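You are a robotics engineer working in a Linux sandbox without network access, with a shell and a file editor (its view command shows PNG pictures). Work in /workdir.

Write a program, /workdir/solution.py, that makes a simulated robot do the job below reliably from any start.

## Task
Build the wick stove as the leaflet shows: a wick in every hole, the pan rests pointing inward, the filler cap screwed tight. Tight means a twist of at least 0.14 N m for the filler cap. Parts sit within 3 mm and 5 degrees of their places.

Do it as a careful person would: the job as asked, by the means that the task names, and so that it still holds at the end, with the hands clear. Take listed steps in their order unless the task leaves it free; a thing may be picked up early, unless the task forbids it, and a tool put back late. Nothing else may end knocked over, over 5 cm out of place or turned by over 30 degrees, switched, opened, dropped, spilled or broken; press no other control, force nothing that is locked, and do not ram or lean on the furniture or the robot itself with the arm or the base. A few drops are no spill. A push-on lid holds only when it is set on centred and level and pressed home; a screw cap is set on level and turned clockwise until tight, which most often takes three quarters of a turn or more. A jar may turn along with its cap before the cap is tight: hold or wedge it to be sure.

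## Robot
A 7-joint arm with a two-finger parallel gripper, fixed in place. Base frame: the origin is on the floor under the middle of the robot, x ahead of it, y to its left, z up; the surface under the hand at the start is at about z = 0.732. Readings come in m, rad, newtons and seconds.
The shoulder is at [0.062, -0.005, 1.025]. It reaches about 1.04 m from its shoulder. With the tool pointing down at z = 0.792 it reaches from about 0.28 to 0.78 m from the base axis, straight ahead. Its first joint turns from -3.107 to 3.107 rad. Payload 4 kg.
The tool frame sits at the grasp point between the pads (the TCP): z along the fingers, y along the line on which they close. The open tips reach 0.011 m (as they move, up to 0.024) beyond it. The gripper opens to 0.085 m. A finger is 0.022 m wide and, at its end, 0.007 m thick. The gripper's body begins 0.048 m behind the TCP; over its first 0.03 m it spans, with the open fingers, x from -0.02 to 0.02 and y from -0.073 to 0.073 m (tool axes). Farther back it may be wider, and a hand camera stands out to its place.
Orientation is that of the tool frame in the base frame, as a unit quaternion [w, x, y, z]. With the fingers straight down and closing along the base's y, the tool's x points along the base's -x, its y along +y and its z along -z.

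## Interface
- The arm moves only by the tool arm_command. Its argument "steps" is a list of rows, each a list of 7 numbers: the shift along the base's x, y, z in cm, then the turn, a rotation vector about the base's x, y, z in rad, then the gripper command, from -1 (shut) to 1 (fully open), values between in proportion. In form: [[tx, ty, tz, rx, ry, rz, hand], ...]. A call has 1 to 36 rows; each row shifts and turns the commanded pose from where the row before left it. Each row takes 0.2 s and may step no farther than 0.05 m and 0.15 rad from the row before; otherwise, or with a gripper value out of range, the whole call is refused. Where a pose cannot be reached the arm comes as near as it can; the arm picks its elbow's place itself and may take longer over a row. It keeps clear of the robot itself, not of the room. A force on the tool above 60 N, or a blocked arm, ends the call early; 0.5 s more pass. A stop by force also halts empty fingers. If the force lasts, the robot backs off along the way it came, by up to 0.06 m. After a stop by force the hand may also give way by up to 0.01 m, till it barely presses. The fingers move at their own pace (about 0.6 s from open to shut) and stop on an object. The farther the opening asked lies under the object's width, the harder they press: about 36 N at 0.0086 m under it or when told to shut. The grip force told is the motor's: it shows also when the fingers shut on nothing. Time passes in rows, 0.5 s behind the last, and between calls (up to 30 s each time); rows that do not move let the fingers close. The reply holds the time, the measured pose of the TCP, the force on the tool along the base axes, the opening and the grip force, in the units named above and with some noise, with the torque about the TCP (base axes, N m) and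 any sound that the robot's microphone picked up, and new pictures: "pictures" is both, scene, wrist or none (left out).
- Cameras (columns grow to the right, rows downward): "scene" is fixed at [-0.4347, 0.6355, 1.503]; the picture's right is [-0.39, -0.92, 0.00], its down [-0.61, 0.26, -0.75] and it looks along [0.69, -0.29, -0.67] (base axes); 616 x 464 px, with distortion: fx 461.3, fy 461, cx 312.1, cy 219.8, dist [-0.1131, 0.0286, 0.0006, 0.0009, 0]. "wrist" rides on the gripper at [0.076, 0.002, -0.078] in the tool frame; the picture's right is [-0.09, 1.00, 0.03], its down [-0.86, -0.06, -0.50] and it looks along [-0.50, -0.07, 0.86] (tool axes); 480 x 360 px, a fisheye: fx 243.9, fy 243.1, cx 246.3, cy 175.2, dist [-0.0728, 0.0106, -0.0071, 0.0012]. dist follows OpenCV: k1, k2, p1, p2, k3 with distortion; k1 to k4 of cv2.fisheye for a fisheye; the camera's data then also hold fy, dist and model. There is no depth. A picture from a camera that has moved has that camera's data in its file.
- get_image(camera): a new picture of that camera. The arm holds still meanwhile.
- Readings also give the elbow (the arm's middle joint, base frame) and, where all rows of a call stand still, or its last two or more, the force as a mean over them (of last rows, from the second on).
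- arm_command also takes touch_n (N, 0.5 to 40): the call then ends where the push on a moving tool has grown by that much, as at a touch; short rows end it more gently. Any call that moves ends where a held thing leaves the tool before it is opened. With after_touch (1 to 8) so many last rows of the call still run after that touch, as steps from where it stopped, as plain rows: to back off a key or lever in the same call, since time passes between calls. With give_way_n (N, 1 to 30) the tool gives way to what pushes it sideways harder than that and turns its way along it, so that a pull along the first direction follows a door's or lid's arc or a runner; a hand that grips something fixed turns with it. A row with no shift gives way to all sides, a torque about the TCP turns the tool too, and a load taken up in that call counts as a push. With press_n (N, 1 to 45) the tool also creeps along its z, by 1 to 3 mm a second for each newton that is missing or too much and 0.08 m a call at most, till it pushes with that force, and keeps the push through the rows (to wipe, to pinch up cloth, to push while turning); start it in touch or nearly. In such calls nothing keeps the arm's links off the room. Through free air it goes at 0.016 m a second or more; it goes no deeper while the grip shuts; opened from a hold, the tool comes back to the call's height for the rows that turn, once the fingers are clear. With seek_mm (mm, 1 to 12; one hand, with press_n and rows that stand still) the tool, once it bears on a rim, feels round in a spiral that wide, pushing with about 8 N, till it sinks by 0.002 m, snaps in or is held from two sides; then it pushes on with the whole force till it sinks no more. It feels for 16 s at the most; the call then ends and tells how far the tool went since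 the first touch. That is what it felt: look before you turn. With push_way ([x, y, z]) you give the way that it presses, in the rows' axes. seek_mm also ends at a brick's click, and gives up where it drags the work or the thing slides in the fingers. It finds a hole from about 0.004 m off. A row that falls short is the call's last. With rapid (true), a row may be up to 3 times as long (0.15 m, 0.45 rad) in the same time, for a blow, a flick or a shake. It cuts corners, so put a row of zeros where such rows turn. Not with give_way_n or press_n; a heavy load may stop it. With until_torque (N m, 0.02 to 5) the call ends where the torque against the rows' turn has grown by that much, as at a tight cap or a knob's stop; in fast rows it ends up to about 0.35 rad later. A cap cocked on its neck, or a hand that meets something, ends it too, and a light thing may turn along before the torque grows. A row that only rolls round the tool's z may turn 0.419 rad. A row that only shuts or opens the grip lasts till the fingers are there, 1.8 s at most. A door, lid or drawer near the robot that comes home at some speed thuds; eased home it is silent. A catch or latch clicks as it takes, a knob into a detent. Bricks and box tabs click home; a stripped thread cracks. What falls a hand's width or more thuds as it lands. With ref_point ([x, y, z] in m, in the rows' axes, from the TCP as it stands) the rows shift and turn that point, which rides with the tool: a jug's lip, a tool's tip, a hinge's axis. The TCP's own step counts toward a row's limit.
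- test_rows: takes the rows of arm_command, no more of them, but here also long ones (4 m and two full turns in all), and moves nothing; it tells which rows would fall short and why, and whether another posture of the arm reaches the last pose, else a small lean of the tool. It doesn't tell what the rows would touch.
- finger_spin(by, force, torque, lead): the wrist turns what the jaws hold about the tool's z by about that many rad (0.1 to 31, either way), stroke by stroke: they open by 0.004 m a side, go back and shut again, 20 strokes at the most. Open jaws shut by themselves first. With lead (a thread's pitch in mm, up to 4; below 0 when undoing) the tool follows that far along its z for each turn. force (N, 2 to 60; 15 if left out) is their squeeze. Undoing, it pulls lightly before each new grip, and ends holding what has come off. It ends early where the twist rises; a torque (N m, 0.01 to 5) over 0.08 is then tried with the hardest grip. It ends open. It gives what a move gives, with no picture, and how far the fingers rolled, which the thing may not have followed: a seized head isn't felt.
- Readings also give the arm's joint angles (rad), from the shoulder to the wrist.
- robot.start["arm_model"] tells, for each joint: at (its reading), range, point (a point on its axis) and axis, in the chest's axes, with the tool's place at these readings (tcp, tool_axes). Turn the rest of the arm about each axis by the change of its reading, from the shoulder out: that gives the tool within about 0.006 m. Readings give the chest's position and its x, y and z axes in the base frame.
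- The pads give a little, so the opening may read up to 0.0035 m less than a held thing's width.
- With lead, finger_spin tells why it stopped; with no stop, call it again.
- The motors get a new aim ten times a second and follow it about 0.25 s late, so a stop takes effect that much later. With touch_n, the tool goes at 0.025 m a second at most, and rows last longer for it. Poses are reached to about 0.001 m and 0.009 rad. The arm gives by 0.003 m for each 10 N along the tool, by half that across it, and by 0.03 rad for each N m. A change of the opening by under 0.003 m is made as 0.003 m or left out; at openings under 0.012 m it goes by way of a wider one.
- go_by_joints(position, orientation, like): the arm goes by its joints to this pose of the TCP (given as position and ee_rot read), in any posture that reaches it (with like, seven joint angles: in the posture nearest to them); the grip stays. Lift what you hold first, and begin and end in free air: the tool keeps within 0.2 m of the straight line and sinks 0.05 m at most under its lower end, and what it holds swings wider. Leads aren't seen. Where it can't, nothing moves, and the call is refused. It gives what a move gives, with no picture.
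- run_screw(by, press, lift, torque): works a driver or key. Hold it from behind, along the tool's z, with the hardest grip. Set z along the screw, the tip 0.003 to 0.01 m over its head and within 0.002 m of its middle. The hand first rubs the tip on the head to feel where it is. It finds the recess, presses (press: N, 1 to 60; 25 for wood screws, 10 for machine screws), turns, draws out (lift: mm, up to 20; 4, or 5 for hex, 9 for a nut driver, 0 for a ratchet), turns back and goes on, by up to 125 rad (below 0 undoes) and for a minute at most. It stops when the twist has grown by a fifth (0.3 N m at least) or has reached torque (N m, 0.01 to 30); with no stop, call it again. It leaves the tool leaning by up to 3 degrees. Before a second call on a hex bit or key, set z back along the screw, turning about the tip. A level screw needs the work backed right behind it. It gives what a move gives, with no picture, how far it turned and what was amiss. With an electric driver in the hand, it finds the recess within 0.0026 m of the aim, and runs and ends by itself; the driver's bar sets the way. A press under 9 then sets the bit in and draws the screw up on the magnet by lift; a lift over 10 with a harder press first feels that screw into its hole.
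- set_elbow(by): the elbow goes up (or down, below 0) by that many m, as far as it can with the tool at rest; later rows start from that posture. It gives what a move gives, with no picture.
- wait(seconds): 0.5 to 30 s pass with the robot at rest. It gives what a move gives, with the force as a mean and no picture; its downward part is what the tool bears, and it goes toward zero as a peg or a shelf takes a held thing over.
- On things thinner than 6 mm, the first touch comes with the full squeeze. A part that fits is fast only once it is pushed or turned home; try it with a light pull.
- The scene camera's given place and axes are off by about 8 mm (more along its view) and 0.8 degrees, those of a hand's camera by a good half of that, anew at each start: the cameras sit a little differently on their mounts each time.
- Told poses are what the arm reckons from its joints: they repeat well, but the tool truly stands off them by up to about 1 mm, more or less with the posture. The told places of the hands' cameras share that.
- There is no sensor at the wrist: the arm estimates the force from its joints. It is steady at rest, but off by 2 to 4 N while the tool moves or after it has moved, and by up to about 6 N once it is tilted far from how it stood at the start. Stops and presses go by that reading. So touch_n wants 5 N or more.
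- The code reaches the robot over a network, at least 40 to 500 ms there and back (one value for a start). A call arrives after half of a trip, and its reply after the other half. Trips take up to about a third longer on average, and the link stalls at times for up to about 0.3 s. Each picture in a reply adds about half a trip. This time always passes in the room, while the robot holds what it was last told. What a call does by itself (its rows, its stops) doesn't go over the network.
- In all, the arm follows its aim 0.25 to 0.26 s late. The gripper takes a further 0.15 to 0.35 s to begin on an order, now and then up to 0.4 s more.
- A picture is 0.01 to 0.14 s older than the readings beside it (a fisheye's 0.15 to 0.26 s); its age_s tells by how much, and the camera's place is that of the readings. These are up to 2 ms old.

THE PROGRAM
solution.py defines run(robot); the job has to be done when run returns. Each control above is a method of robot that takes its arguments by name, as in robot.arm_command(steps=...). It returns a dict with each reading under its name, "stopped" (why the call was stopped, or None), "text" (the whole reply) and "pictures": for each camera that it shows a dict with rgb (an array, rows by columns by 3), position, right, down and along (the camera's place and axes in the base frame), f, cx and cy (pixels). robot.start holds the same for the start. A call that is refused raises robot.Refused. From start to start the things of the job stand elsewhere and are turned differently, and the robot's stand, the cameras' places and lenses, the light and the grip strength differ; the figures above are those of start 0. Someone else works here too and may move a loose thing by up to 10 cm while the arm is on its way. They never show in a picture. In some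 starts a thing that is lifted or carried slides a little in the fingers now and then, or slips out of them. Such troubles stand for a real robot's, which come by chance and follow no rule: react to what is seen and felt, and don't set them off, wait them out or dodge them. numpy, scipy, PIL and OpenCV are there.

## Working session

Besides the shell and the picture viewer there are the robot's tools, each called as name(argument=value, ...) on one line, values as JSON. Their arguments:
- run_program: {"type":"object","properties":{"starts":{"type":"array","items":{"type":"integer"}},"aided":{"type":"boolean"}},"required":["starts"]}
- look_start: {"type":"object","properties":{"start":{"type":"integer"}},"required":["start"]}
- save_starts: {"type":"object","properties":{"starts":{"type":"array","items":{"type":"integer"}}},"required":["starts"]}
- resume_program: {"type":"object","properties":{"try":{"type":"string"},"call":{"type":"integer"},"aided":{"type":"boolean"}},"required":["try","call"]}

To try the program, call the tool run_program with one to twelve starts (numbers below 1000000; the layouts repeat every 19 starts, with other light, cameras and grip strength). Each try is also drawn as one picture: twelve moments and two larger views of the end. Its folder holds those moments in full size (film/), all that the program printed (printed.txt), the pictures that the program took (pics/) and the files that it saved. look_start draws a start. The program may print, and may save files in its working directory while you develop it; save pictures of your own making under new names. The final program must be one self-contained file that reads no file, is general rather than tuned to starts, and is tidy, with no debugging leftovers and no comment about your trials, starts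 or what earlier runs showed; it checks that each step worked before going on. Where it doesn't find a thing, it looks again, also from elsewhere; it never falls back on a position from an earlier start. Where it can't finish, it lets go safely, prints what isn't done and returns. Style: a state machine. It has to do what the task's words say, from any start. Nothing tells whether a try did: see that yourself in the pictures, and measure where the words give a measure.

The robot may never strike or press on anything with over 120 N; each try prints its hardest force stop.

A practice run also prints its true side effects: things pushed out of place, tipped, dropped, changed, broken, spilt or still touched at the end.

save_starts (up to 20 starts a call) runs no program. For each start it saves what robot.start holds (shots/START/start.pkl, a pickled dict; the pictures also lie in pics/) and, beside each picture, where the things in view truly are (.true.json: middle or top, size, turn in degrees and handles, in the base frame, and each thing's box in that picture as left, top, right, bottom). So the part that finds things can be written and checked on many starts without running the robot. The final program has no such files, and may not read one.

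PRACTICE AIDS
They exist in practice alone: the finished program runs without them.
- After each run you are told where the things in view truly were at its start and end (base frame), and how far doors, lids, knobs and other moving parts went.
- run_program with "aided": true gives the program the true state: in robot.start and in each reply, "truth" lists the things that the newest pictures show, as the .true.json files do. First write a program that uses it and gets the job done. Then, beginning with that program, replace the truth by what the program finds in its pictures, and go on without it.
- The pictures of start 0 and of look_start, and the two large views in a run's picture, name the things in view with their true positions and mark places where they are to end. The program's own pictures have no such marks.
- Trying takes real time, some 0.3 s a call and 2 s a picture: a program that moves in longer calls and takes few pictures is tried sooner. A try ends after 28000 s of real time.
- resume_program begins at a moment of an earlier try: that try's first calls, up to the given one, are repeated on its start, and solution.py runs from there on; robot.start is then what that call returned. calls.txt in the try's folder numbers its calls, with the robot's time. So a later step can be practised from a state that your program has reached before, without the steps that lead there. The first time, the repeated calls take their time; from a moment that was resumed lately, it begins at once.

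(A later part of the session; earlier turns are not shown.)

run_program(starts=[361,362,363,364,365,366,367,368,369,370,371,376])

```text
start 361: the program ran to its end; ended at 1085 s after 597 calls; force stops 0; side effects: none; picture: runs/045_start361/film.png
truly, at the start (base frame, m): stove tank middle [0.403, 0.424, 0.772], turned 34.0 degrees; stove wick middle [0.112, 0.547, 0.767], turned 123.0 degrees; stove wick middle [0.136, 0.515, 0.767], turned -160.0 degrees; stove wick middle [0.16, 0.483, 0.767], turned -74.0 degrees; stove wick middle [0.184, 0.451, 0.767], turned 55.0 degrees; stove wick middle [0.147, 0.574, 0.767], turned 4.0 degrees; stove wick middle [0.171, 0.541, 0.767], turned 49.0 degrees; stove wick middle [0.195, 0.509, 0.767], turned 85.0 degrees; stove wick middle [0.219, 0.477, 0.767], turned -166.0 degrees; wide flame sleeve middle [0.702, 0.289, 0.775], turned -83.0 degrees; narrow flame sleeve middle [-0.032, 0.568, 0.777], turned 83.0 degrees; wind shield middle [0.251, 0.662, 0.78], turned 131.0 degrees; flame spreader middle [0.318, 0.2, 0.745], turned -34.0 degrees; pan rest middle [0.527, 0.282, 0.809], turned -176.0 degrees; pan rest middle [0.53, 0.227, 0.809], turned -176.0 degrees; pan rest middle [0.534, 0.172, 0.809], turned -176.0 degrees
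truly, at the end (base frame, m): stove tank middle [0.403, 0.425, 0.772], turned 34.0 degrees; stove wick middle [0.368, 0.431, 0.803], turned 97.0 degrees; stove wick middle [0.423, 0.395, 0.803], turned 88.0 degrees; stove wick middle [0.396, 0.389, 0.803], turned -89.0 degrees; stove wick middle [0.382, 0.455, 0.803], turned 0.0 degrees; wide flame sleeve middle [0.402, 0.426, 0.835], turned -34.0 degrees; narrow flame sleeve middle [0.403, 0.425, 0.847], turned 27.0 degrees; wind shield middle [0.403, 0.424, 0.832], turned 121.0 degrees; flame spreader middle [0.403, 0.425, 0.897], turned -30.0 degrees; pan rest middle [0.371, 0.359, 0.856], turned -116.0 degrees; pan rest middle [0.361, 0.486, 0.856], turned 124.0 degrees; pan rest middle [0.475, 0.431, 0.855], turned 4.0 degrees; filler cap middle [0.456, 0.346, 0.795], turned -80.0 degrees; slotted block middle [0.507, 0.223, 0.748], turned -86.0 degrees; wick block middle [0.166, 0.512, 0.749], turned -53.0 degrees
wick 8, pick: the part is not in the fingers
The stove is built.

start 362: the program ran to its end; ended at 1096 s after 517 calls; force stops 0; side effects: none; picture: runs/045_start362/film.png
truly, at the start (base frame, m): stove tank middle [0.477, 0.443, 0.777], turned 36.0 degrees; stove wick middle [0.062, 0.591, 0.772], turned -31.0 degrees; stove wick middle [0.098, 0.572, 0.772], turned -29.0 degrees; stove wick middle [0.133, 0.554, 0.772], turned -128.0 degrees; stove wick middle [0.168, 0.535, 0.772], turned -44.0 degrees; stove wick middle [0.083, 0.63, 0.772], turned -53.0 degrees; stove wick middle [0.118, 0.611, 0.772], turned -60.0 degrees; stove wick middle [0.154, 0.593, 0.772], turned 60.0 degrees; stove wick middle [0.189, 0.574, 0.772], turned -7.0 degrees; wide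 flame sleeve middle [0.701, 0.371, 0.779], turned -163.0 degrees; narrow flame sleeve middle [0.185, 0.718, 0.782], turned -151.0 degrees; wind shield middle [0.365, 0.708, 0.784], turned 70.0 degrees; flame spreader middle [0.235, 0.386, 0.749], turned -122.0 degrees; pan rest middle [0.582, 0.268, 0.814], turned -178.0 degrees; pan rest middle [0.583, 0.213, 0.814], turned -178.0 degrees; pan rest middle [0.585, 0.158, 0.814], turned -178.0 degrees
truly, at the end (base frame, m): stove tank middle [0.477, 0.444, 0.777], turned 36.0 degrees; stove wick middle [0.456, 0.474, 0.808], turned -101.0 degrees; stove wick middle [0.499, 0.416, 0.808], turned 142.0 degrees; stove wick middle [0.472, 0.409, 0.808], turned -151.0 degrees; wide flame sleeve middle [0.478, 0.444, 0.839], turned -172.0 degrees; narrow flame sleeve middle [0.478, 0.444, 0.852], turned -176.0 degrees; wind shield middle [0.477, 0.445, 0.836], turned 16.0 degrees; flame spreader middle [0.477, 0.444, 0.901], turned -131.0 degrees; pan rest middle [0.435, 0.502, 0.86], turned 126.0 degrees; pan rest middle [0.549, 0.452, 0.86], turned 6.0 degrees; pan rest middle [0.448, 0.378, 0.86], turned -114.0 degrees; filler cap middle [0.533, 0.367, 0.799], turned 122.0 degrees; slotted block middle [0.56, 0.21, 0.753], turned -88.0 degrees; small palm oil bottle middle [0.609, 0.083, 0.795], turned -70.0 degrees; small palm oil bottle middle [0.742, 0.21, 0.795], turned 15.0 degrees; small palm oil bottle middle [0.694, 0.129, 0.795], turned -17.0 degrees
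The stove is built.

start 363: the program ran to its end; ended at 1127 s after 599 calls; force stops 0; side effects: none; picture: runs/045_start363/film.png
truly, at the start (base frame, m): stove tank middle [0.507, 0.511, 0.77], turned -42.0 degrees; stove wick middle [0.135, 0.649, 0.765], turned -63.0 degrees; stove wick middle [0.165, 0.622, 0.765], turned -33.0 degrees; stove wick middle [0.194, 0.595, 0.765], turned -74.0 degrees; stove wick middle [0.224, 0.568, 0.765], turned 57.0 degrees; stove wick middle [0.165, 0.681, 0.765], turned -89.0 degrees; stove wick middle [0.194, 0.655, 0.765], turned -113.0 degrees; stove wick middle [0.224, 0.628, 0.765], turned -104.0 degrees; stove wick middle [0.254, 0.601, 0.765], turned 133.0 degrees; wide flame sleeve middle [0.313, 0.695, 0.773], turned 153.0 degrees; narrow flame sleeve middle [0.425, 0.725, 0.775], turned 64.0 degrees; wind shield middle [0.708, 0.373, 0.778], turned 34.0 degrees; flame spreader middle [0.373, 0.344, 0.743], turned 54.0 degrees; pan rest middle [0.553, 0.26, 0.807], turned -129.0 degrees; pan rest middle [0.596, 0.225, 0.807], turned -129.0 degrees; pan rest middle [0.639, 0.19, 0.807], turned -129.0 degrees
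truly, at the end (base frame, m): stove tank middle [0.509, 0.512, 0.77], turned -41.0 degrees; stove wick middle [0.536, 0.488, 0.801], turned -88.0 degrees; stove wick middle [0.473, 0.51, 0.801], turned -85.0 degrees; stove wick middle [0.482, 0.535, 0.801], turned 159.0 degrees; wide flame sleeve middle [0.509, 0.511, 0.833], turned 113.0 degrees; narrow flame sleeve middle [0.509, 0.512, 0.845], turned 52.0 degrees; wind shield middle [0.51, 0.512, 0.83], turned 38.0 degrees; flame spreader middle [0.51, 0.512, 0.895], turned 58.0 degrees; pan rest middle [0.533, 0.441, 0.854], turned -71.0 degrees; pan rest middle [0.557, 0.567, 0.854], turned 49.0 degrees; pan rest middle [0.438, 0.526, 0.854], turned 169.0 degrees; filler cap middle [0.446, 0.44, 0.792], turned -178.0 degrees; slotted block middle [0.581, 0.207, 0.746], turned -39.0 degrees; leaflet middle [0.742, 0.688, 0.863], turned -45.0 degrees; small palm oil bottle middle [0.79, 0.203, 0.788], turned -10.0 degrees; small palm oil bottle middle [0.848, 0.266, 0.788], turned 25.0 degrees
wind shield, pick: the part is not in the fingers
The stove is built.

start 364: the program ran to its end; ended at 1021 s after 575 calls; force stops 0; side effects: none; picture: runs/045_start364/film.png
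truly, at the start (base frame, m): stove tank middle [0.421, 0.529, 0.773], turned -62.0 degrees; stove wick middle [0.109, 0.576, 0.768], turned 78.0 degrees; stove wick middle [0.135, 0.546, 0.768], turned -3.0 degrees; stove wick middle [0.162, 0.516, 0.768], turned -109.0 degrees; stove wick middle [0.188, 0.486, 0.768], turned 76.0 degrees; stove wick middle [0.142, 0.605, 0.768], turned 118.0 degrees; stove wick middle [0.168, 0.575, 0.768], turned -88.0 degrees; stove wick middle [0.195, 0.545, 0.768], turned -51.0 degrees; stove wick middle [0.221, 0.515, 0.768], turned -149.0 degrees; wide flame sleeve middle [0.607, 0.388, 0.776], turned -89.0 degrees; narrow flame sleeve middle [0.344, 0.759, 0.778], turned -13.0 degrees; wind shield middle [0.109, 0.731, 0.781], turned -34.0 degrees; flame spreader middle [0.274, 0.668, 0.746], turned -167.0 degrees; pan rest middle [0.518, 0.298, 0.81], turned -148.0 degrees; pan rest middle [0.548, 0.251, 0.81], turned -148.0 degrees; pan rest middle [0.577, 0.204, 0.81], turned -148.0 degrees
truly, at the end (base frame, m): stove tank middle [0.42, 0.528, 0.773], turned -62.0 degrees; stove wick middle [0.386, 0.538, 0.804], turned 117.0 degrees; stove wick middle [0.403, 0.56, 0.804], turned 179.0 degrees; stove wick middle [0.437, 0.496, 0.804], turned 118.0 degrees; wide flame sleeve middle [0.421, 0.527, 0.836], turned -76.0 degrees; narrow flame sleeve middle [0.42, 0.528, 0.848], turned -30.0 degrees; wind shield middle [0.42, 0.529, 0.833], turned -125.0 degrees; flame spreader middle [0.42, 0.528, 0.898], turned 175.0 degrees; pan rest middle [0.359, 0.566, 0.856], turned 148.0 degrees; pan rest middle [0.485, 0.562, 0.857], turned 28.0 degrees; pan rest middle [0.417, 0.455, 0.856], turned -92.0 degrees; filler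 cap middle [0.336, 0.484, 0.795], turned 136.0 degrees; slotted block middle [0.529, 0.234, 0.749], turned -58.0 degrees; wick block middle [0.165, 0.546, 0.75], turned -49.0 degrees; small palm oil bottle middle [0.674, 0.2, 0.791], turned -50.0 degrees; leaflet middle [0.594, 0.758, 0.866], turned -47.0 degrees
pan rest 2, peck: the part has slid in the fingers
The stove is built.

start 365: the program ran to its end; ended at 912 s after 520 calls; force stops 0; side effects: none; picture: runs/045_start365/film.png
truly, at the start (base frame, m): stove tank middle [0.477, 0.569, 0.768], turned -52.0 degrees; stove wick middle [0.144, 0.647, 0.763], turned -127.0 degrees; stove wick middle [0.16, 0.61, 0.763], turned 118.0 degrees; stove wick middle [0.176, 0.573, 0.763], turned -134.0 degrees; stove wick middle [0.192, 0.537, 0.763], turned -63.0 degrees; stove wick middle [0.185, 0.664, 0.763], turned 163.0 degrees; stove wick middle [0.201, 0.627, 0.763], turned -154.0 degrees; stove wick middle [0.217, 0.591, 0.763], turned 86.0 degrees; stove wick middle [0.233, 0.554, 0.763], turned 147.0 degrees; wide flame sleeve middle [0.087, 0.743, 0.77], turned 175.0 degrees; narrow flame sleeve middle [0.257, 0.782, 0.773], turned 171.0 degrees; wind shield middle [0.614, 0.399, 0.775], turned -66.0 degrees; flame spreader middle [0.299, 0.379, 0.74], turned 52.0 degrees; pan rest middle [0.512, 0.317, 0.805], turned -118.0 degrees; pan rest middle [0.561, 0.292, 0.805], turned -118.0 degrees; pan rest middle [0.61, 0.266, 0.805], turned -118.0 degrees
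truly, at the end (base frame, m): stove tank middle [0.478, 0.569, 0.768], turned -52.0 degrees; stove wick middle [0.456, 0.598, 0.799], turned 167.0 degrees; stove wick middle [0.5, 0.541, 0.799], turned -172.0 degrees; stove wick middle [0.442, 0.574, 0.799], turned 170.0 degrees; stove wick middle [0.514, 0.564, 0.799], turned 47.0 degrees; wide flame sleeve middle [0.479, 0.569, 0.83], turned 167.0 degrees; narrow flame sleeve middle [0.478, 0.568, 0.843], turned 148.0 degrees; wind shield middle [0.478, 0.568, 0.827], turned 0.0 degrees; flame spreader middle [0.478, 0.568, 0.892], turned 44.0 degrees; pan rest middle [0.535, 0.613, 0.851], turned 38.0 degrees; pan rest middle [0.41, 0.597, 0.851], turned 158.0 degrees; pan rest middle [0.488, 0.496, 0.851], turned -82.0 degrees; filler cap middle [0.403, 0.511, 0.79], turned -25.0 degrees; slotted block middle [0.552, 0.27, 0.744], turned -27.0 degrees; leaflet middle [0.649, 0.788, 0.861], turned -40.0 degrees; small palm oil bottle middle [0.675, 0.169, 0.786], turned -31.0 degrees
The stove is built.

start 366: the program ran to its end; ended at 906 s after 493 calls; force stops 0; side effects: none; picture: runs/045_start366/film.png
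truly, at the start (base frame, m): stove tank middle [0.35, 0.485, 0.769], turned -28.0 degrees; stove wick middle [0.018, 0.579, 0.764], turned -45.0 degrees; stove wick middle [0.051, 0.557, 0.764], turned -49.0 degrees; stove wick middle [0.084, 0.535, 0.764], turned -159.0 degrees; stove wick middle [0.118, 0.512, 0.764], turned 128.0 degrees; stove wick middle [0.042, 0.615, 0.764], turned -11.0 degrees; stove wick middle [0.075, 0.593, 0.764], turned -59.0 degrees; stove wick middle [0.109, 0.571, 0.764], turned 107.0 degrees; stove wick middle [0.142, 0.549, 0.764], turned 162.0 degrees; wide flame sleeve middle [0.211, 0.636, 0.771], turned 38.0 degrees; narrow flame sleeve middle [0.157, 0.815, 0.774], turned 153.0 degrees; wind shield middle [0.564, 0.391, 0.776], turned -123.0 degrees; flame spreader middle [0.273, 0.324, 0.741], turned 7.0 degrees; pan rest middle [0.427, 0.266, 0.806], turned -100.0 degrees; pan rest middle [0.481, 0.257, 0.806], turned -100.0 degrees; pan rest middle [0.536, 0.247, 0.806], turned -100.0 degrees
truly, at the end (base frame, m): stove tank middle [0.352, 0.485, 0.769], turned -30.0 degrees; stove wick middle [0.342, 0.52, 0.8], turned -135.0 degrees; stove wick middle [0.334, 0.453, 0.8], turned 71.0 degrees; stove wick middle [0.317, 0.476, 0.8], turned 3.0 degrees; stove wick middle [0.37, 0.516, 0.8], turned 91.0 degrees; wide flame sleeve middle [0.353, 0.485, 0.831], turned 24.0 degrees; narrow flame sleeve middle [0.352, 0.485, 0.844], turned 123.0 degrees; wind shield middle [0.353, 0.485, 0.828], turned -109.0 degrees; flame spreader middle [0.353, 0.485, 0.893], turned 36.0 degrees; pan rest middle [0.279, 0.483, 0.852], turned -180.0 degrees; pan rest middle [0.388, 0.422, 0.852], turned -60.0 degrees; pan rest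 middle [0.389, 0.549, 0.852], turned 60.0 degrees; filler cap middle [0.305, 0.402, 0.791], turned 129.0 degrees; wick block middle [0.08, 0.564, 0.746], turned -34.0 degrees; leaflet middle [0.457, 0.762, 0.861], turned -45.0 degrees
The stove is built.

start 367: the program ran to its end; ended at 1292 s after 613 calls; force stops 0; side effects: none; picture: runs/045_start367/film.png
truly, at the start (base frame, m): stove tank middle [0.376, 0.546, 0.77], turned -42.0 degrees; stove wick middle [0.003, 0.621, 0.765], turned 112.0 degrees; stove wick middle [0.029, 0.591, 0.765], turned 105.0 degrees; stove wick middle [0.054, 0.56, 0.765], turned 75.0 degrees; stove wick middle [0.08, 0.529, 0.765], turned -35.0 degrees; stove wick middle [0.037, 0.649, 0.765], turned 62.0 degrees; stove wick middle [0.063, 0.619, 0.765], turned -55.0 degrees; stove wick middle [0.088, 0.588, 0.765], turned -57.0 degrees; stove wick middle [0.114, 0.557, 0.765], turned -38.0 degrees; wide flame sleeve middle [0.291, 0.777, 0.773], turned 17.0 degrees; narrow flame sleeve middle [0.056, 0.775, 0.775], turned 27.0 degrees; wind shield middle [0.483, 0.238, 0.778], turned -174.0 degrees; flame spreader middle [0.212, 0.62, 0.743], turned 26.0 degrees; pan rest middle [0.642, 0.416, 0.807], turned -180.0 degrees; pan rest middle [0.642, 0.361, 0.807], turned -180.0 degrees; pan rest middle [0.642, 0.306, 0.807], turned -180.0 degrees
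truly, at the end (base frame, m): stove tank middle [0.377, 0.546, 0.77], turned -43.0 degrees; stove wick middle [0.351, 0.571, 0.801], turned 69.0 degrees; stove wick middle [0.404, 0.521, 0.801], turned 18.0 degrees; stove wick middle [0.414, 0.547, 0.801], turned -100.0 degrees; wide flame sleeve middle [0.378, 0.546, 0.833], turned 7.0 degrees; narrow flame sleeve middle [0.377, 0.546, 0.845], turned -1.0 degrees; wind shield middle [0.377, 0.546, 0.83], turned -157.0 degrees; flame spreader middle [0.377, 0.546, 0.895], turned -32.0 degrees; pan rest middle [0.399, 0.475, 0.854], turned -73.0 degrees; pan rest middle [0.307, 0.562, 0.853], turned 167.0 degrees; pan rest middle [0.427, 0.599, 0.853], turned 47.0 degrees; filler cap middle [0.313, 0.476, 0.792], turned 104.0 degrees; leaflet middle [0.625, 0.736, 0.863], turned -42.0 degrees; slotted block middle [0.618, 0.361, 0.746], turned -90.0 degrees
The stove is built.

start 368: the program ran to its end; ended at 1056 s after 497 calls; force stops 0; side effects: none; picture: runs/045_start368/film.png
truly, at the start (base frame, m): stove tank middle [0.37, 0.427, 0.764], turned -43.0 degrees; stove wick middle [0.054, 0.547, 0.759], turned -180.0 degrees; stove wick middle [0.084, 0.521, 0.759], turned -138.0 degrees; stove wick middle [0.113, 0.494, 0.759], turned 112.0 degrees; stove wick middle [0.143, 0.467, 0.759], turned 116.0 degrees; stove wick middle [0.084, 0.58, 0.759], turned 166.0 degrees; stove wick middle [0.113, 0.553, 0.759], turned -5.0 degrees; stove wick middle [0.143, 0.526, 0.759], turned -98.0 degrees; stove wick middle [0.173, 0.499, 0.759], turned -171.0 degrees; wide flame sleeve middle [0.262, 0.695, 0.767], turned 97.0 degrees; narrow flame sleeve middle [0.03, 0.662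, 0.769], turned 117.0 degrees; wind shield middle [0.444, 0.156, 0.772], turned -72.0 degrees; flame spreader middle [0.263, 0.307, 0.737], turned -162.0 degrees; pan rest middle [0.684, 0.261, 0.801], turned 107.0 degrees; pan rest middle [0.632, 0.245, 0.801], turned 107.0 degrees; pan rest middle [0.579, 0.229, 0.801], turned 107.0 degrees
truly, at the end (base frame, m): stove tank middle [0.37, 0.427, 0.764], turned -43.0 degrees; stove wick middle [0.333, 0.426, 0.795], turned 167.0 degrees; stove wick middle [0.344, 0.452, 0.795], turned -94.0 degrees; stove wick middle [0.395, 0.454, 0.795], turned -127.0 degrees; stove wick middle [0.397, 0.403, 0.795], turned 115.0 degrees; wide flame sleeve middle [0.369, 0.428, 0.827], turned 143.0 degrees; narrow flame sleeve middle [0.371, 0.428, 0.839], turned 89.0 degrees; wind shield middle [0.371, 0.428, 0.824], turned -40.0 degrees; flame spreader middle [0.371, 0.428, 0.889], turned 50.0 degrees; pan rest middle [0.297, 0.443, 0.848], turned 167.0 degrees; pan rest middle [0.391, 0.357, 0.848], turned -73.0 degrees; pan rest middle [0.421, 0.481, 0.848], turned 47.0 degrees; filler cap middle [0.305, 0.358, 0.786], turned -70.0 degrees; leaflet middle [0.62, 0.628, 0.857], turned -42.0 degrees; slotted block middle [0.624, 0.267, 0.74], turned -163.0 degrees
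pan rest 2, peck: the part has slid in the fingers
The stove is built.

start 369: the program ran to its end; ended at 1491 s after 727 calls; force stops 0; side effects: none; picture: runs/045_start369/film.png
truly, at the start (base frame, m): stove tank middle [0.482, 0.46, 0.77], turned -27.0 degrees; stove wick middle [0.131, 0.539, 0.765], turned -89.0 degrees; stove wick middle [0.169, 0.527, 0.765], turned 59.0 degrees; stove wick middle [0.207, 0.515, 0.765], turned -39.0 degrees; stove wick middle [0.245, 0.503, 0.765], turned -36.0 degrees; stove wick middle [0.145, 0.581, 0.765], turned 71.0 degrees; stove wick middle [0.183, 0.569, 0.765], turned -83.0 degrees; stove wick middle [0.221, 0.557, 0.765], turned 171.0 degrees; stove wick middle [0.259, 0.545, 0.765], turned -29.0 degrees; wide flame sleeve middle [0.353, 0.646, 0.772], turned 107.0 degrees; narrow flame sleeve middle [0.259, 0.726, 0.775], turned -157.0 degrees; wind shield middle [0.756, 0.325, 0.777], turned 31.0 degrees; flame spreader middle [0.388, 0.306, 0.742], turned 17.0 degrees; pan rest middle [0.546, 0.206, 0.807], turned -119.0 degrees; pan rest middle [0.594, 0.179, 0.807], turned -119.0 degrees; pan rest middle [0.642, 0.152, 0.807], turned -119.0 degrees
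truly, at the end (base frame, m): stove tank middle [0.484, 0.461, 0.77], turned -27.0 degrees; stove wick middle [0.467, 0.428, 0.801], turned 15.0 degrees; stove wick middle [0.449, 0.449, 0.801], turned 104.0 degrees; stove wick middle [0.473, 0.495, 0.801], turned 40.0 degrees; stove wick middle [0.5, 0.493, 0.801], turned 95.0 degrees; wide flame sleeve middle [0.484, 0.461, 0.832], turned 137.0 degrees; narrow flame sleeve middle [0.484, 0.461, 0.845], turned 176.0 degrees; wind shield middle [0.484, 0.461, 0.829], turned 20.0 degrees; flame spreader middle [0.484, 0.461, 0.894], turned 36.0 degrees; pan rest middle [0.412, 0.456, 0.853], turned -177.0 degrees; pan rest middle [0.516, 0.525, 0.853], turned 63.0 degrees; pan rest middle [0.525, 0.399, 0.853], turned -56.0 degrees; filler cap middle [0.441, 0.376, 0.792], turned 35.0 degrees; wick block middle [0.195, 0.542, 0.747], turned -18.0 degrees; leaflet middle [0.604, 0.712, 0.862], turned -39.0 degrees
pan rest 2, carry: the part does not line up with its seat
pan rest 2, carry: the part does not line up with its seat
pan rest 2, carry: the part does not line up with its seat
pan rest 2, carry: the part does not line up with its seat
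pan rest 2, carry: the part does not line up with its seat
pan rest 2, carry: the part does not line up with its seat
pan rest 2, carry: the part does not line up with its seat
pan rest 2, carry: the part does not line up with its seat
pan rest 2, carry: the part does not line up with its seat
pan rest 2, peck: the part has slid in the fingers
The stove is built.

start 370: the program ran to its end; ended at 1082 s after 535 calls; force stops 0; side effects: none; picture: runs/045_start370/film.png
truly, at the start (base frame, m): stove tank middle [0.434, 0.498, 0.776], turned -31.0 degrees; stove wick middle [0.095, 0.556, 0.771], turned 61.0 degrees; stove wick middle [0.13, 0.537, 0.771], turned -169.0 degrees; stove wick middle [0.165, 0.518, 0.771], turned -34.0 degrees; stove wick middle [0.2, 0.498, 0.771], turned 103.0 degrees; stove wick middle [0.116, 0.595, 0.771], turned -151.0 degrees; stove wick middle [0.151, 0.576, 0.771], turned -10.0 degrees; stove wick middle [0.186, 0.556, 0.771], turned -47.0 degrees; stove wick middle [0.221, 0.537, 0.771], turned -147.0 degrees; wide flame sleeve middle [0.297, 0.679, 0.778], turned 59.0 degrees; narrow flame sleeve middle [0.192, 0.815, 0.781], turned 0.0 degrees; wind shield middle [0.459, 0.188, 0.783], turned 71.0 degrees; flame spreader middle [0.213, 0.4, 0.748], turned 115.0 degrees; pan rest middle [0.559, 0.254, 0.813], turned -58.0 degrees; pan rest middle [0.606, 0.283, 0.813], turned -58.0 degrees; pan rest middle [0.652, 0.312, 0.813], turned -58.0 degrees
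truly, at the end (base frame, m): stove tank middle [0.435, 0.499, 0.776], turned -31.0 degrees; stove wick middle [0.417, 0.467, 0.807], turned 34.0 degrees; stove wick middle [0.4, 0.49, 0.807], turned -137.0 degrees; stove wick middle [0.426, 0.534, 0.807], turned -166.0 degrees; stove wick middle [0.454, 0.53, 0.807], turned -148.0 degrees; wide flame sleeve middle [0.434, 0.499, 0.838], turned 88.0 degrees; narrow flame sleeve middle [0.435, 0.499, 0.851], turned -16.0 degrees; wind shield middle [0.435, 0.499, 0.835], turned 101.0 degrees; flame spreader middle [0.435, 0.499, 0.9], turned 99.0 degrees; pan rest middle [0.363, 0.5, 0.859], turned 179.0 degrees; pan rest middle [0.473, 0.562, 0.859], turned 59.0 degrees; pan rest middle [0.471, 0.434, 0.859], turned -61.0 degrees; filler cap middle [0.387, 0.417, 0.798], turned -45.0 degrees; wick block middle [0.158, 0.547, 0.753], turned -29.0 degrees; leaflet middle [0.652, 0.667, 0.868], turned -49.0 degrees
The stove is built.

start 371: the program ran to its end; ended at 923 s after 527 calls; force stops 0; side effects: none; picture: runs/045_start371/film.png
truly, at the start (base frame, m): stove tank middle [0.391, 0.393, 0.772], turned -31.0 degrees; stove wick middle [0.005, 0.47, 0.767], turned 103.0 degrees; stove wick middle [0.04, 0.45, 0.767], turned -156.0 degrees; stove wick middle [0.075, 0.43, 0.767], turned 158.0 degrees; stove wick middle [0.11, 0.41, 0.767], turned 105.0 degrees; stove wick middle [0.027, 0.508, 0.767], turned 131.0 degrees; stove wick middle [0.062, 0.488, 0.767], turned 178.0 degrees; stove wick middle [0.097, 0.468, 0.767], turned 81.0 degrees; stove wick middle [0.132, 0.449, 0.767], turned -44.0 degrees; wide flame sleeve middle [0.474, 0.118, 0.774], turned 146.0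 degrees; narrow flame sleeve middle [0.138, 0.629, 0.777], turned -62.0 degrees; wind shield middle [0.22, 0.544, 0.779], turned -15.0 degrees; flame spreader middle [0.199, 0.332, 0.744], turned 159.0 degrees; pan rest middle [0.67, 0.234, 0.809], turned 117.0 degrees; pan rest middle [0.621, 0.21, 0.809], turned 117.0 degrees; pan rest middle [0.572, 0.185, 0.809], turned 117.0 degrees
truly, at the end (base frame, m): stove tank middle [0.391, 0.393, 0.772], turned -31.0 degrees; stove wick middle [0.422, 0.374, 0.803], turned 144.0 degrees; stove wick middle [0.357, 0.385, 0.803], turned 145.0 degrees; stove wick middle [0.36, 0.412, 0.803], turned 102.0 degrees; wide flame sleeve middle [0.392, 0.393, 0.834], turned 176.0 degrees; narrow flame sleeve middle [0.391, 0.394, 0.847], turned -123.0 degrees; wind shield middle [0.391, 0.394, 0.831], turned -31.0 degrees; flame spreader middle [0.39, 0.393, 0.896], turned 128.0 degrees; pan rest middle [0.427, 0.329, 0.855], turned -61.0 degrees; pan rest middle [0.318, 0.395, 0.855], turned 179.0 degrees; pan rest middle [0.429, 0.456, 0.855], turned 59.0 degrees; filler cap middle [0.342, 0.312, 0.794], turned 160.0 degrees; leaflet middle [0.508, 0.7, 0.865], turned -47.0 degrees; slotted block middle [0.61, 0.23, 0.748], turned -153.0 degrees
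The stove is built.

start 376: the program ran to its end; ended at 948 s after 558 calls; force stops 0; side effects: none; picture: runs/045_start376/film.png
truly, at the start (base frame, m): stove tank middle [0.363, 0.471, 0.776], turned -48.0 degrees; stove wick middle [0.018, 0.504, 0.771], turned 111.0 degrees; stove wick middle [0.05, 0.479, 0.771], turned 169.0 degrees; stove wick middle [0.082, 0.455, 0.771], turned 62.0 degrees; stove wick middle [0.113, 0.431, 0.771], turned -57.0 degrees; stove wick middle [0.045, 0.539, 0.771], turned -115.0 degrees; stove wick middle [0.077, 0.514, 0.771], turned 75.0 degrees; stove wick middle [0.108, 0.49, 0.771], turned -4.0 degrees; stove wick middle [0.14, 0.466, 0.771], turned 100.0 degrees; wide flame sleeve middle [0.643, 0.332, 0.779], turned -69.0 degrees; narrow flame sleeve middle [0.041, 0.73, 0.781], turned -81.0 degrees; wind shield middle [0.491, 0.181, 0.784], turned 125.0 degrees; flame spreader middle [-0.01, 0.633, 0.749], turned 13.0 degrees; pan rest middle [0.332, 0.745, 0.813], turned 175.0 degrees; pan rest middle [0.327, 0.69, 0.813], turned 175.0 degrees; pan rest middle [0.322, 0.635, 0.813], turned 175.0 degrees
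truly, at the end (base frame, m): stove tank middle [0.364, 0.472, 0.776], turned -48.0 degrees; stove wick middle [0.4, 0.47, 0.807], turned 121.0 degrees; stove wick middle [0.328, 0.474, 0.807], turned -118.0 degrees; stove wick middle [0.34, 0.499, 0.807], turned -19.0 degrees; stove wick middle [0.388, 0.444, 0.807], turned 7.0 degrees; wide flame sleeve middle [0.364, 0.472, 0.839], turned -43.0 degrees; narrow flame sleeve middle [0.365, 0.472, 0.851], turned -114.0 degrees; wind shield middle [0.365, 0.472, 0.836], turned 167.0 degrees; flame spreader middle [0.364, 0.473, 0.901], turned -21.0 degrees; pan rest middle [0.294, 0.495, 0.86], turned 161.0 degrees; pan rest middle [0.42, 0.521, 0.86], turned 42.0 degrees; pan rest middle [0.379, 0.4, 0.86], turned -78.0 degrees; filler cap middle [0.293, 0.409, 0.799], turned -51.0 degrees; leaflet middle [0.623, 0.613, 0.869], turned -33.0 degrees; small palm oil bottle middle [0.622, 0.147, 0.794], turned -69.0 degrees; slotted block middle [0.303, 0.69, 0.752], turned -95.0 degrees
The stove is built.
```

```bash
cd /workdir && ls runs/045_start369; ls runs/045_start369/pics | wc -l; sed -n 440,680p runs/045_start369/calls.txt | cut -c1-150 | awk 'NR<=70'
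```

```text
calls.txt
film
film.png
pics
printed.txt
solution.py
324
440 970.8 s arm_command
441 973.0 s arm_command
442 974.7 s arm_command
443 975.9 s arm_command
444 978.2 s arm_command
445 980.3 s arm_command
446 981.4 s arm_command
447 983.6 s arm_command
448 985.4 s arm_command
449 986.7 s arm_command
450 988.0 s arm_command
451 990.1 s arm_command
452 991.8 s arm_command
453 992.9 s arm_command
454 995.3 s arm_command
455 997.2 s arm_command
456 998.4 s arm_command
457 1000.7 s arm_command
458 1002.6 s arm_command
459 1003.8 s arm_command
460 1006.1 s arm_command
461 1007.7 s arm_command
462 1009.0 s arm_command
463 1011.2 s arm_command
464 1012.9 s arm_command
465 1014.0 s arm_command
466 1016.4 s arm_command
467 1018.1 s arm_command
468 1019.4 s arm_command
469 1020.7 s arm_command
470 1022.8 s arm_command
471 1024.8 s arm_command
472 1025.9 s arm_command
473 1028.1 s arm_command
474 1029.8 s arm_command
475 1031.1 s arm_command
476 1033.2 s arm_command
477 1035.0 s arm_command
478 1036.0 s arm_command
479 1038.3 s arm_command
480 1040.1 s arm_command
481 1041.2 s arm_command
482 1043.5 s arm_command
483 1045.3 s arm_command
484 1046.3 s arm_command
485 1048.7 s arm_command
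486 1050.4 s arm_command
487 1051.8 s arm_command
488 1053.0 s arm_command
489 1058.7 s arm_command
490 1060.5 s arm_command
491 1061.5 s arm_command
492 1063.7 s arm_command
493 1065.4 s arm_command
494 1066.5 s arm_command
495 1068.8 s arm_command
496 1070.8 s arm_command
497 1072.0 s arm_command
498 1074.2 s arm_command
499 1076.3 s arm_command
500 1077.4 s arm_command
501 1079.6 s arm_command
502 1081.3 s arm_command
503 1082.4 s arm_command
504 1084.6 s arm_command
505 1085.7 s arm_command
506 1087.8 s arm_command
507 1089.1 s arm_command
508 1090.4 s arm_command
509 1092.4 s arm_command
```

View /workdir/runs/045_start369/film.png

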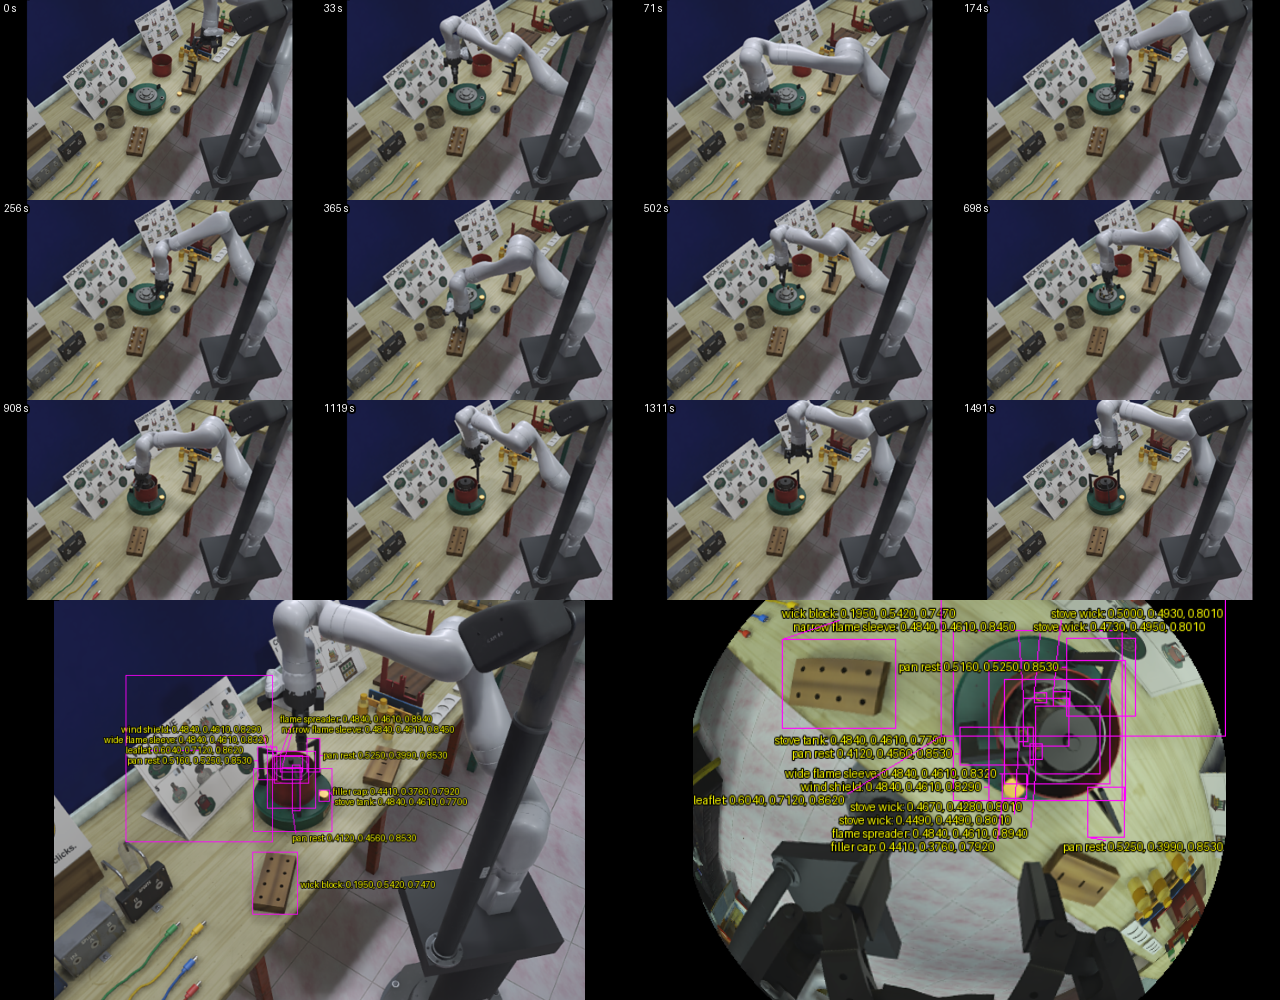

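```bash
cd /workdir && cat src/e_arm.py; grep -n "def best_stance" -A32 src/f_plan.py
```

```text
# ---------------------------------------------------------------- the arm

class Arm:
    """Moves the tool between poses and keeps the newest readings."""

    def __init__(self, robot):
        self.robot = robot
        self.shoulder = np.array(robot.start["chest position"]) + robot.start["arm_model"]["point"][1]
        self.mount, self.white = np.zeros(6), np.ones(3)
        self.pivot = np.zeros(3)     # in the tool frame: what stays on its way when the tool has to lean
        self.opening = FULL_GAP
        self.take(robot.start)

    def take(self, reply):
        self.reply, self.pose, self.gap = reply, tool_pose(reply), reply["finger_gap"]
        return reply

    def azimuth(self, point):
        return bearing(np.asarray(point) - self.shoulder)

    def stretch(self, pose):
        return np.linalg.norm(pose.apply(-UP * WRIST) - self.shoulder)

    def leeway(self, pose):
        """How far the wrist is from meeting the shoulder or the robot's trunk."""
        x, y, _ = pose.apply(-UP * WRIST)
        return min(self.stretch(pose) - FOLD, max(x - TRUNK[0], abs(y) - TRUNK[1]))

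    def twist(self, pose):
        """The last joint's angle, near enough: 0 with the camera on the far side, +-pi at its ends."""
        return wrap(yaw_of(pose.R) - self.azimuth(pose.apply(-UP * WRIST)) - np.pi)

    def allowed(self, point, yaw):
        """The yaw nearest to this one that keeps the last joint off its ends, with the tool above point."""
        far = self.azimuth(point) + np.pi
        return far + np.clip(wrap(yaw - far), -150 * DEG, 150 * DEG)

    def within_reach(self, pose, pivot=None):
        """The pose, turned about a pivot until the arm reaches it: outward if it is far, upright if it is near."""
        pivot = pose.apply(self.pivot) if pivot is None else pivot
        far = self.stretch(pose) > REACH
        axis = heading((self.azimuth(pivot) - np.pi / 2) if far else (bearing(pose.R[:, 2]) + np.pi / 2))
        for lean in np.arange(0, 60 * DEG if far else np.pi - pose.tilt + 1e-6, 0.5 * DEG):
            R = turn(axis * lean)
            leaned = Pose(pivot + R @ (pose.p - pivot), R @ pose.R)
            if self.stretch(leaned) <= REACH and self.leeway(leaned) > 0.01:
                break
        if self.stretch(leaned) > REACH:
            raise Trouble("a pose is out of reach")
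        return leaned

    def send(self, rows, **options):
        hand = float(np.clip(2 * self.opening / FULL_GAP - 1, -1, 1))
        steps = [[float(v) for v in row] + [hand] for row in rows]
        options.setdefault("pictures", "none")
        return self.take(self.robot.arm_command(steps=steps, **options))

    def rest(self, rows, **options):
        return self.send(np.zeros((rows, 6)), **options)

    def grip(self, opening):
        self.opening = opening
        return self.rest(4)

    def raise_elbow(self):
        """Brings back an elbow that has wandered off to the side."""
        if abs(self.reply["joint angles"][2]) > 0.7:
            self.take(self.robot.set_elbow(by=0.2))

    def unwind(self):
        """Turns back a wrist that has flipped over in a strong lean: aloft, with the hand in line with the forearm."""
        *_, roll, bend, twist = self.reply["joint angles"]
        if abs(roll) > np.pi / 2 and bend < 0:
            azimuth, twist = self.azimuth(self.pose.p), -np.sign(twist) * np.pi / 2
            pose = Pose(at_height(self.shoulder + 0.6 * heading(azimuth), ALOFT),
                        turn(50 * DEG * heading(azimuth - np.pi / 2)) @ pointing_down(azimuth + np.pi + twist))
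            self.follow(self.route(pose, ALOFT))
            self.raise_elbow()
            orientation = np.roll(Rotation.from_matrix(pose.R).as_quat(), 1).tolist()
            posture = np.array([azimuth, 0.25, 0, 2.0, 0, 0, twist]).tolist()
            with suppress(self.robot.Refused):
                self.take(self.robot.go_by_joints(position=pose.p.tolist(), orientation=orientation, like=posture))

    def rows_through(self, poses):
        return [np.r_[(b.p - a.p) * 100, turn_vector(b.R @ a.R.T)] for a, b in zip([self.pose] + poses, poses)]

    def line(self, goal, step=0.02, **options):
        """One call along the straight line to goal. Tells why it stopped early, if it did."""
        shift, spin = goal.p - self.pose.p, turn_vector(goal.R @ self.pose.R.T)
        count = int(np.clip(np.ceil(max(np.linalg.norm(shift) / step, np.linalg.norm(spin) / 0.1)), 1, 36))
        return self.send([np.r_[shift * 100, spin] / count] * count, **options)["stopped"]

    def settle(self, goal, within=0.0005):
        """Small moves until the tool stands at goal."""
        for _ in range(4):
            if (np.linalg.norm((goal.p - self.pose.p) * [1, 1, 0.5]) < within
                    and np.linalg.norm(turn_vector(goal.R @ self.pose.R.T)) < 0.006):
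                break
            if self.line(goal):
                raise Trouble("the arm was stopped: " + self.reply["stopped"])

    def sweep(self, start, twist, goal):
        """Poses on the way round the shoulder, with the wrist turning the way that its range allows."""
        def describe(pose, twist):
            azimuth, yaw = self.azimuth(pose.p), yaw_of(pose.R)
            relative = twist + wrap(yaw - azimuth - np.pi - twist)
            lean = turn_vector(turn(-UP * azimuth) @ pose.R @ pointing_down(yaw).T @ turn(UP * azimuth))
            return np.r_[azimuth, level_distance(pose.p, self.shoulder), pose.p[2], relative, lean]
        a, b = describe(start, twist), describe(goal, self.twist(goal))
        span = max(np.linalg.norm((b - a)[:3] * [max(a[1], b[1]), 1, 1]) / 0.01,
                   (abs((b - a)[0] + (b - a)[3]) + np.linalg.norm((b - a)[4:])) / 0.03)
        poses = []
        for t in np.linspace(0, 1, int(span) + 2)[1:]:
            azimuth, radius, z, relative, *lean = a + (b - a) * t
            R = turn(UP * azimuth) @ turn(lean) @ pointing_down(relative + np.pi)
            poses.append(self.within_reach(Pose(at_height(self.shoulder + radius * heading(azimuth), z), R)))
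        return poses

    def route(self, goal, height):
        """Closely spaced poses: up to height, round to above goal, and down to it."""
        twist = self.twist(self.pose)
        twist += 2 * np.pi * round((self.reply["joint angles"][6] - twist) / (2 * np.pi))
        top = max(height, min(self.pose.p[2], goal.p[2]))
        first, second = self.pose.raised_to(max(top, self.pose.p[2])), goal.raised_to(max(top, goal.p[2]))
        up = [self.within_reach(self.pose.raised_to(z)) for z in np.arange(self.pose.p[2], first.p[2], 0.01)[1:]]
        down = [self.within_reach(goal.raised_to(z)) for z in np.arange(goal.p[2], second.p[2], 0.01)[::-1]]
        return up, self.sweep(first, twist, second), down

    def follow(self, route):
        poses, last = [], self.pose
        for leg in route:
            for pose, following in zip(leg, leg[1:] + [None]):
                if (following is None or np.linalg.norm(following.p - last.p) > 0.042
                        or np.linalg.norm(turn_vector(following.R @ last.R.T)) > 0.135):
                    poses.append(pose)
                    last = pose
        while poses:
            if not self.pose.near(poses[0], 0.049, 0.147):
                self.line(poses[0])
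            stopped = self.send(self.rows_through(poses[:36]))["stopped"]
            if stopped:
                raise Trouble("the arm was stopped: " + stopped)
            lags = [np.linalg.norm(self.rows_through([pose])[0] * [1, 1, 1, 30, 30, 30]) for pose in poses[:36]]
            poses = poses[1 + np.flatnonzero(lags < np.min(lags) + 1)[-1]:]
        if not self.pose.near(last, 0.006, 0.04):
            self.line(last)
            if not self.pose.near(last, 0.01, 0.06):
                raise Trouble("the arm fell short")

    def view(self, target, aim, yaw, pitch=0.0, roll=0.0):
        """The tool's pose that has target at aim, a point in the tool frame."""
        R = pointing_down(yaw, pitch, roll)
        return self.within_reach(Pose(target - R @ aim, R), target)

    def shoot(self):
        """A picture by the hand's camera, once the hand is at rest."""
        reply = self.rest(1, pictures="wrist")
        return Shot(reply["pictures"]["wrist"], self.pose, self.gap, self.white).correct(self.mount)


261:    def best_stance(self, thing, grip, gap, rise):
262-        """The cost of the best way to stand at thing with this grip, and the turn of thing that it takes."""
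263-        best, spins = (np.inf, None), turns(thing.kind)
264-        strains = [self.strain(thing.pose @ spin @ grip.pose, rise) for spin in spins]
265-        for i in np.argsort(strains):
266-            stance, before = thing.pose @ spins[i] @ grip.pose, thing.pose @ spins[i] @ grip.before
267-            if strains[i] < best[0] and (cost := strains[i] + self.crowding(stance, gap)) < best[0]:
268-                if thing.pose.stands or self.strain(before, 0) + self.crowding(before, gap) < np.inf:
269-                    best = (cost, spins[i])
270-        return best
271-
272-    def plan(self, part, step):
273-        """The grip that suits both the part's place and its seat: its cost, the grip, and the turn for taking it."""
274-        best, others = (np.inf, None, None), [thing for thing in self.bench.loose if thing is not self.part]
275-        if clearances(self.seated(step).pose.apply(part.kind.points), others).min(initial=1) < 0.001:
276-            return best
277-        for grip in grips(part.kind, not (part.pose.stands and step.seat.stands)):
278-            taking = (part, grip, grip.opening, LIFT)
279-            setting = (self.seated(step), grip, grip.width + 0.005, step.hover + 0.012)
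280-            cost = grip.cost
281-            for stance in (taking, setting) if part is self.part else (setting, taking):
282-                if cost < best[0]:
283-                    cost += self.best_stance(*stance)[0]
284-            if cost < best[0]:
285-                best = (cost, grip, self.best_stance(*taking)[1])
286-        return best
287-
288-    def detour(self, part, step, places, place):
289-        """The cost of fitting part by way of place and, if need be, of another of the places, where it stands."""
290-        first, there = self.plan(part, place)[0], self.seated(place)
291-        rest = self.plan(there, step)[0] if first < np.inf else 0
292-        if rest == np.inf and not place.seat.stands:
293-            rest = min((self.detour(there, step, [], other) for other in places if other.seat.stands), default=rest)
```

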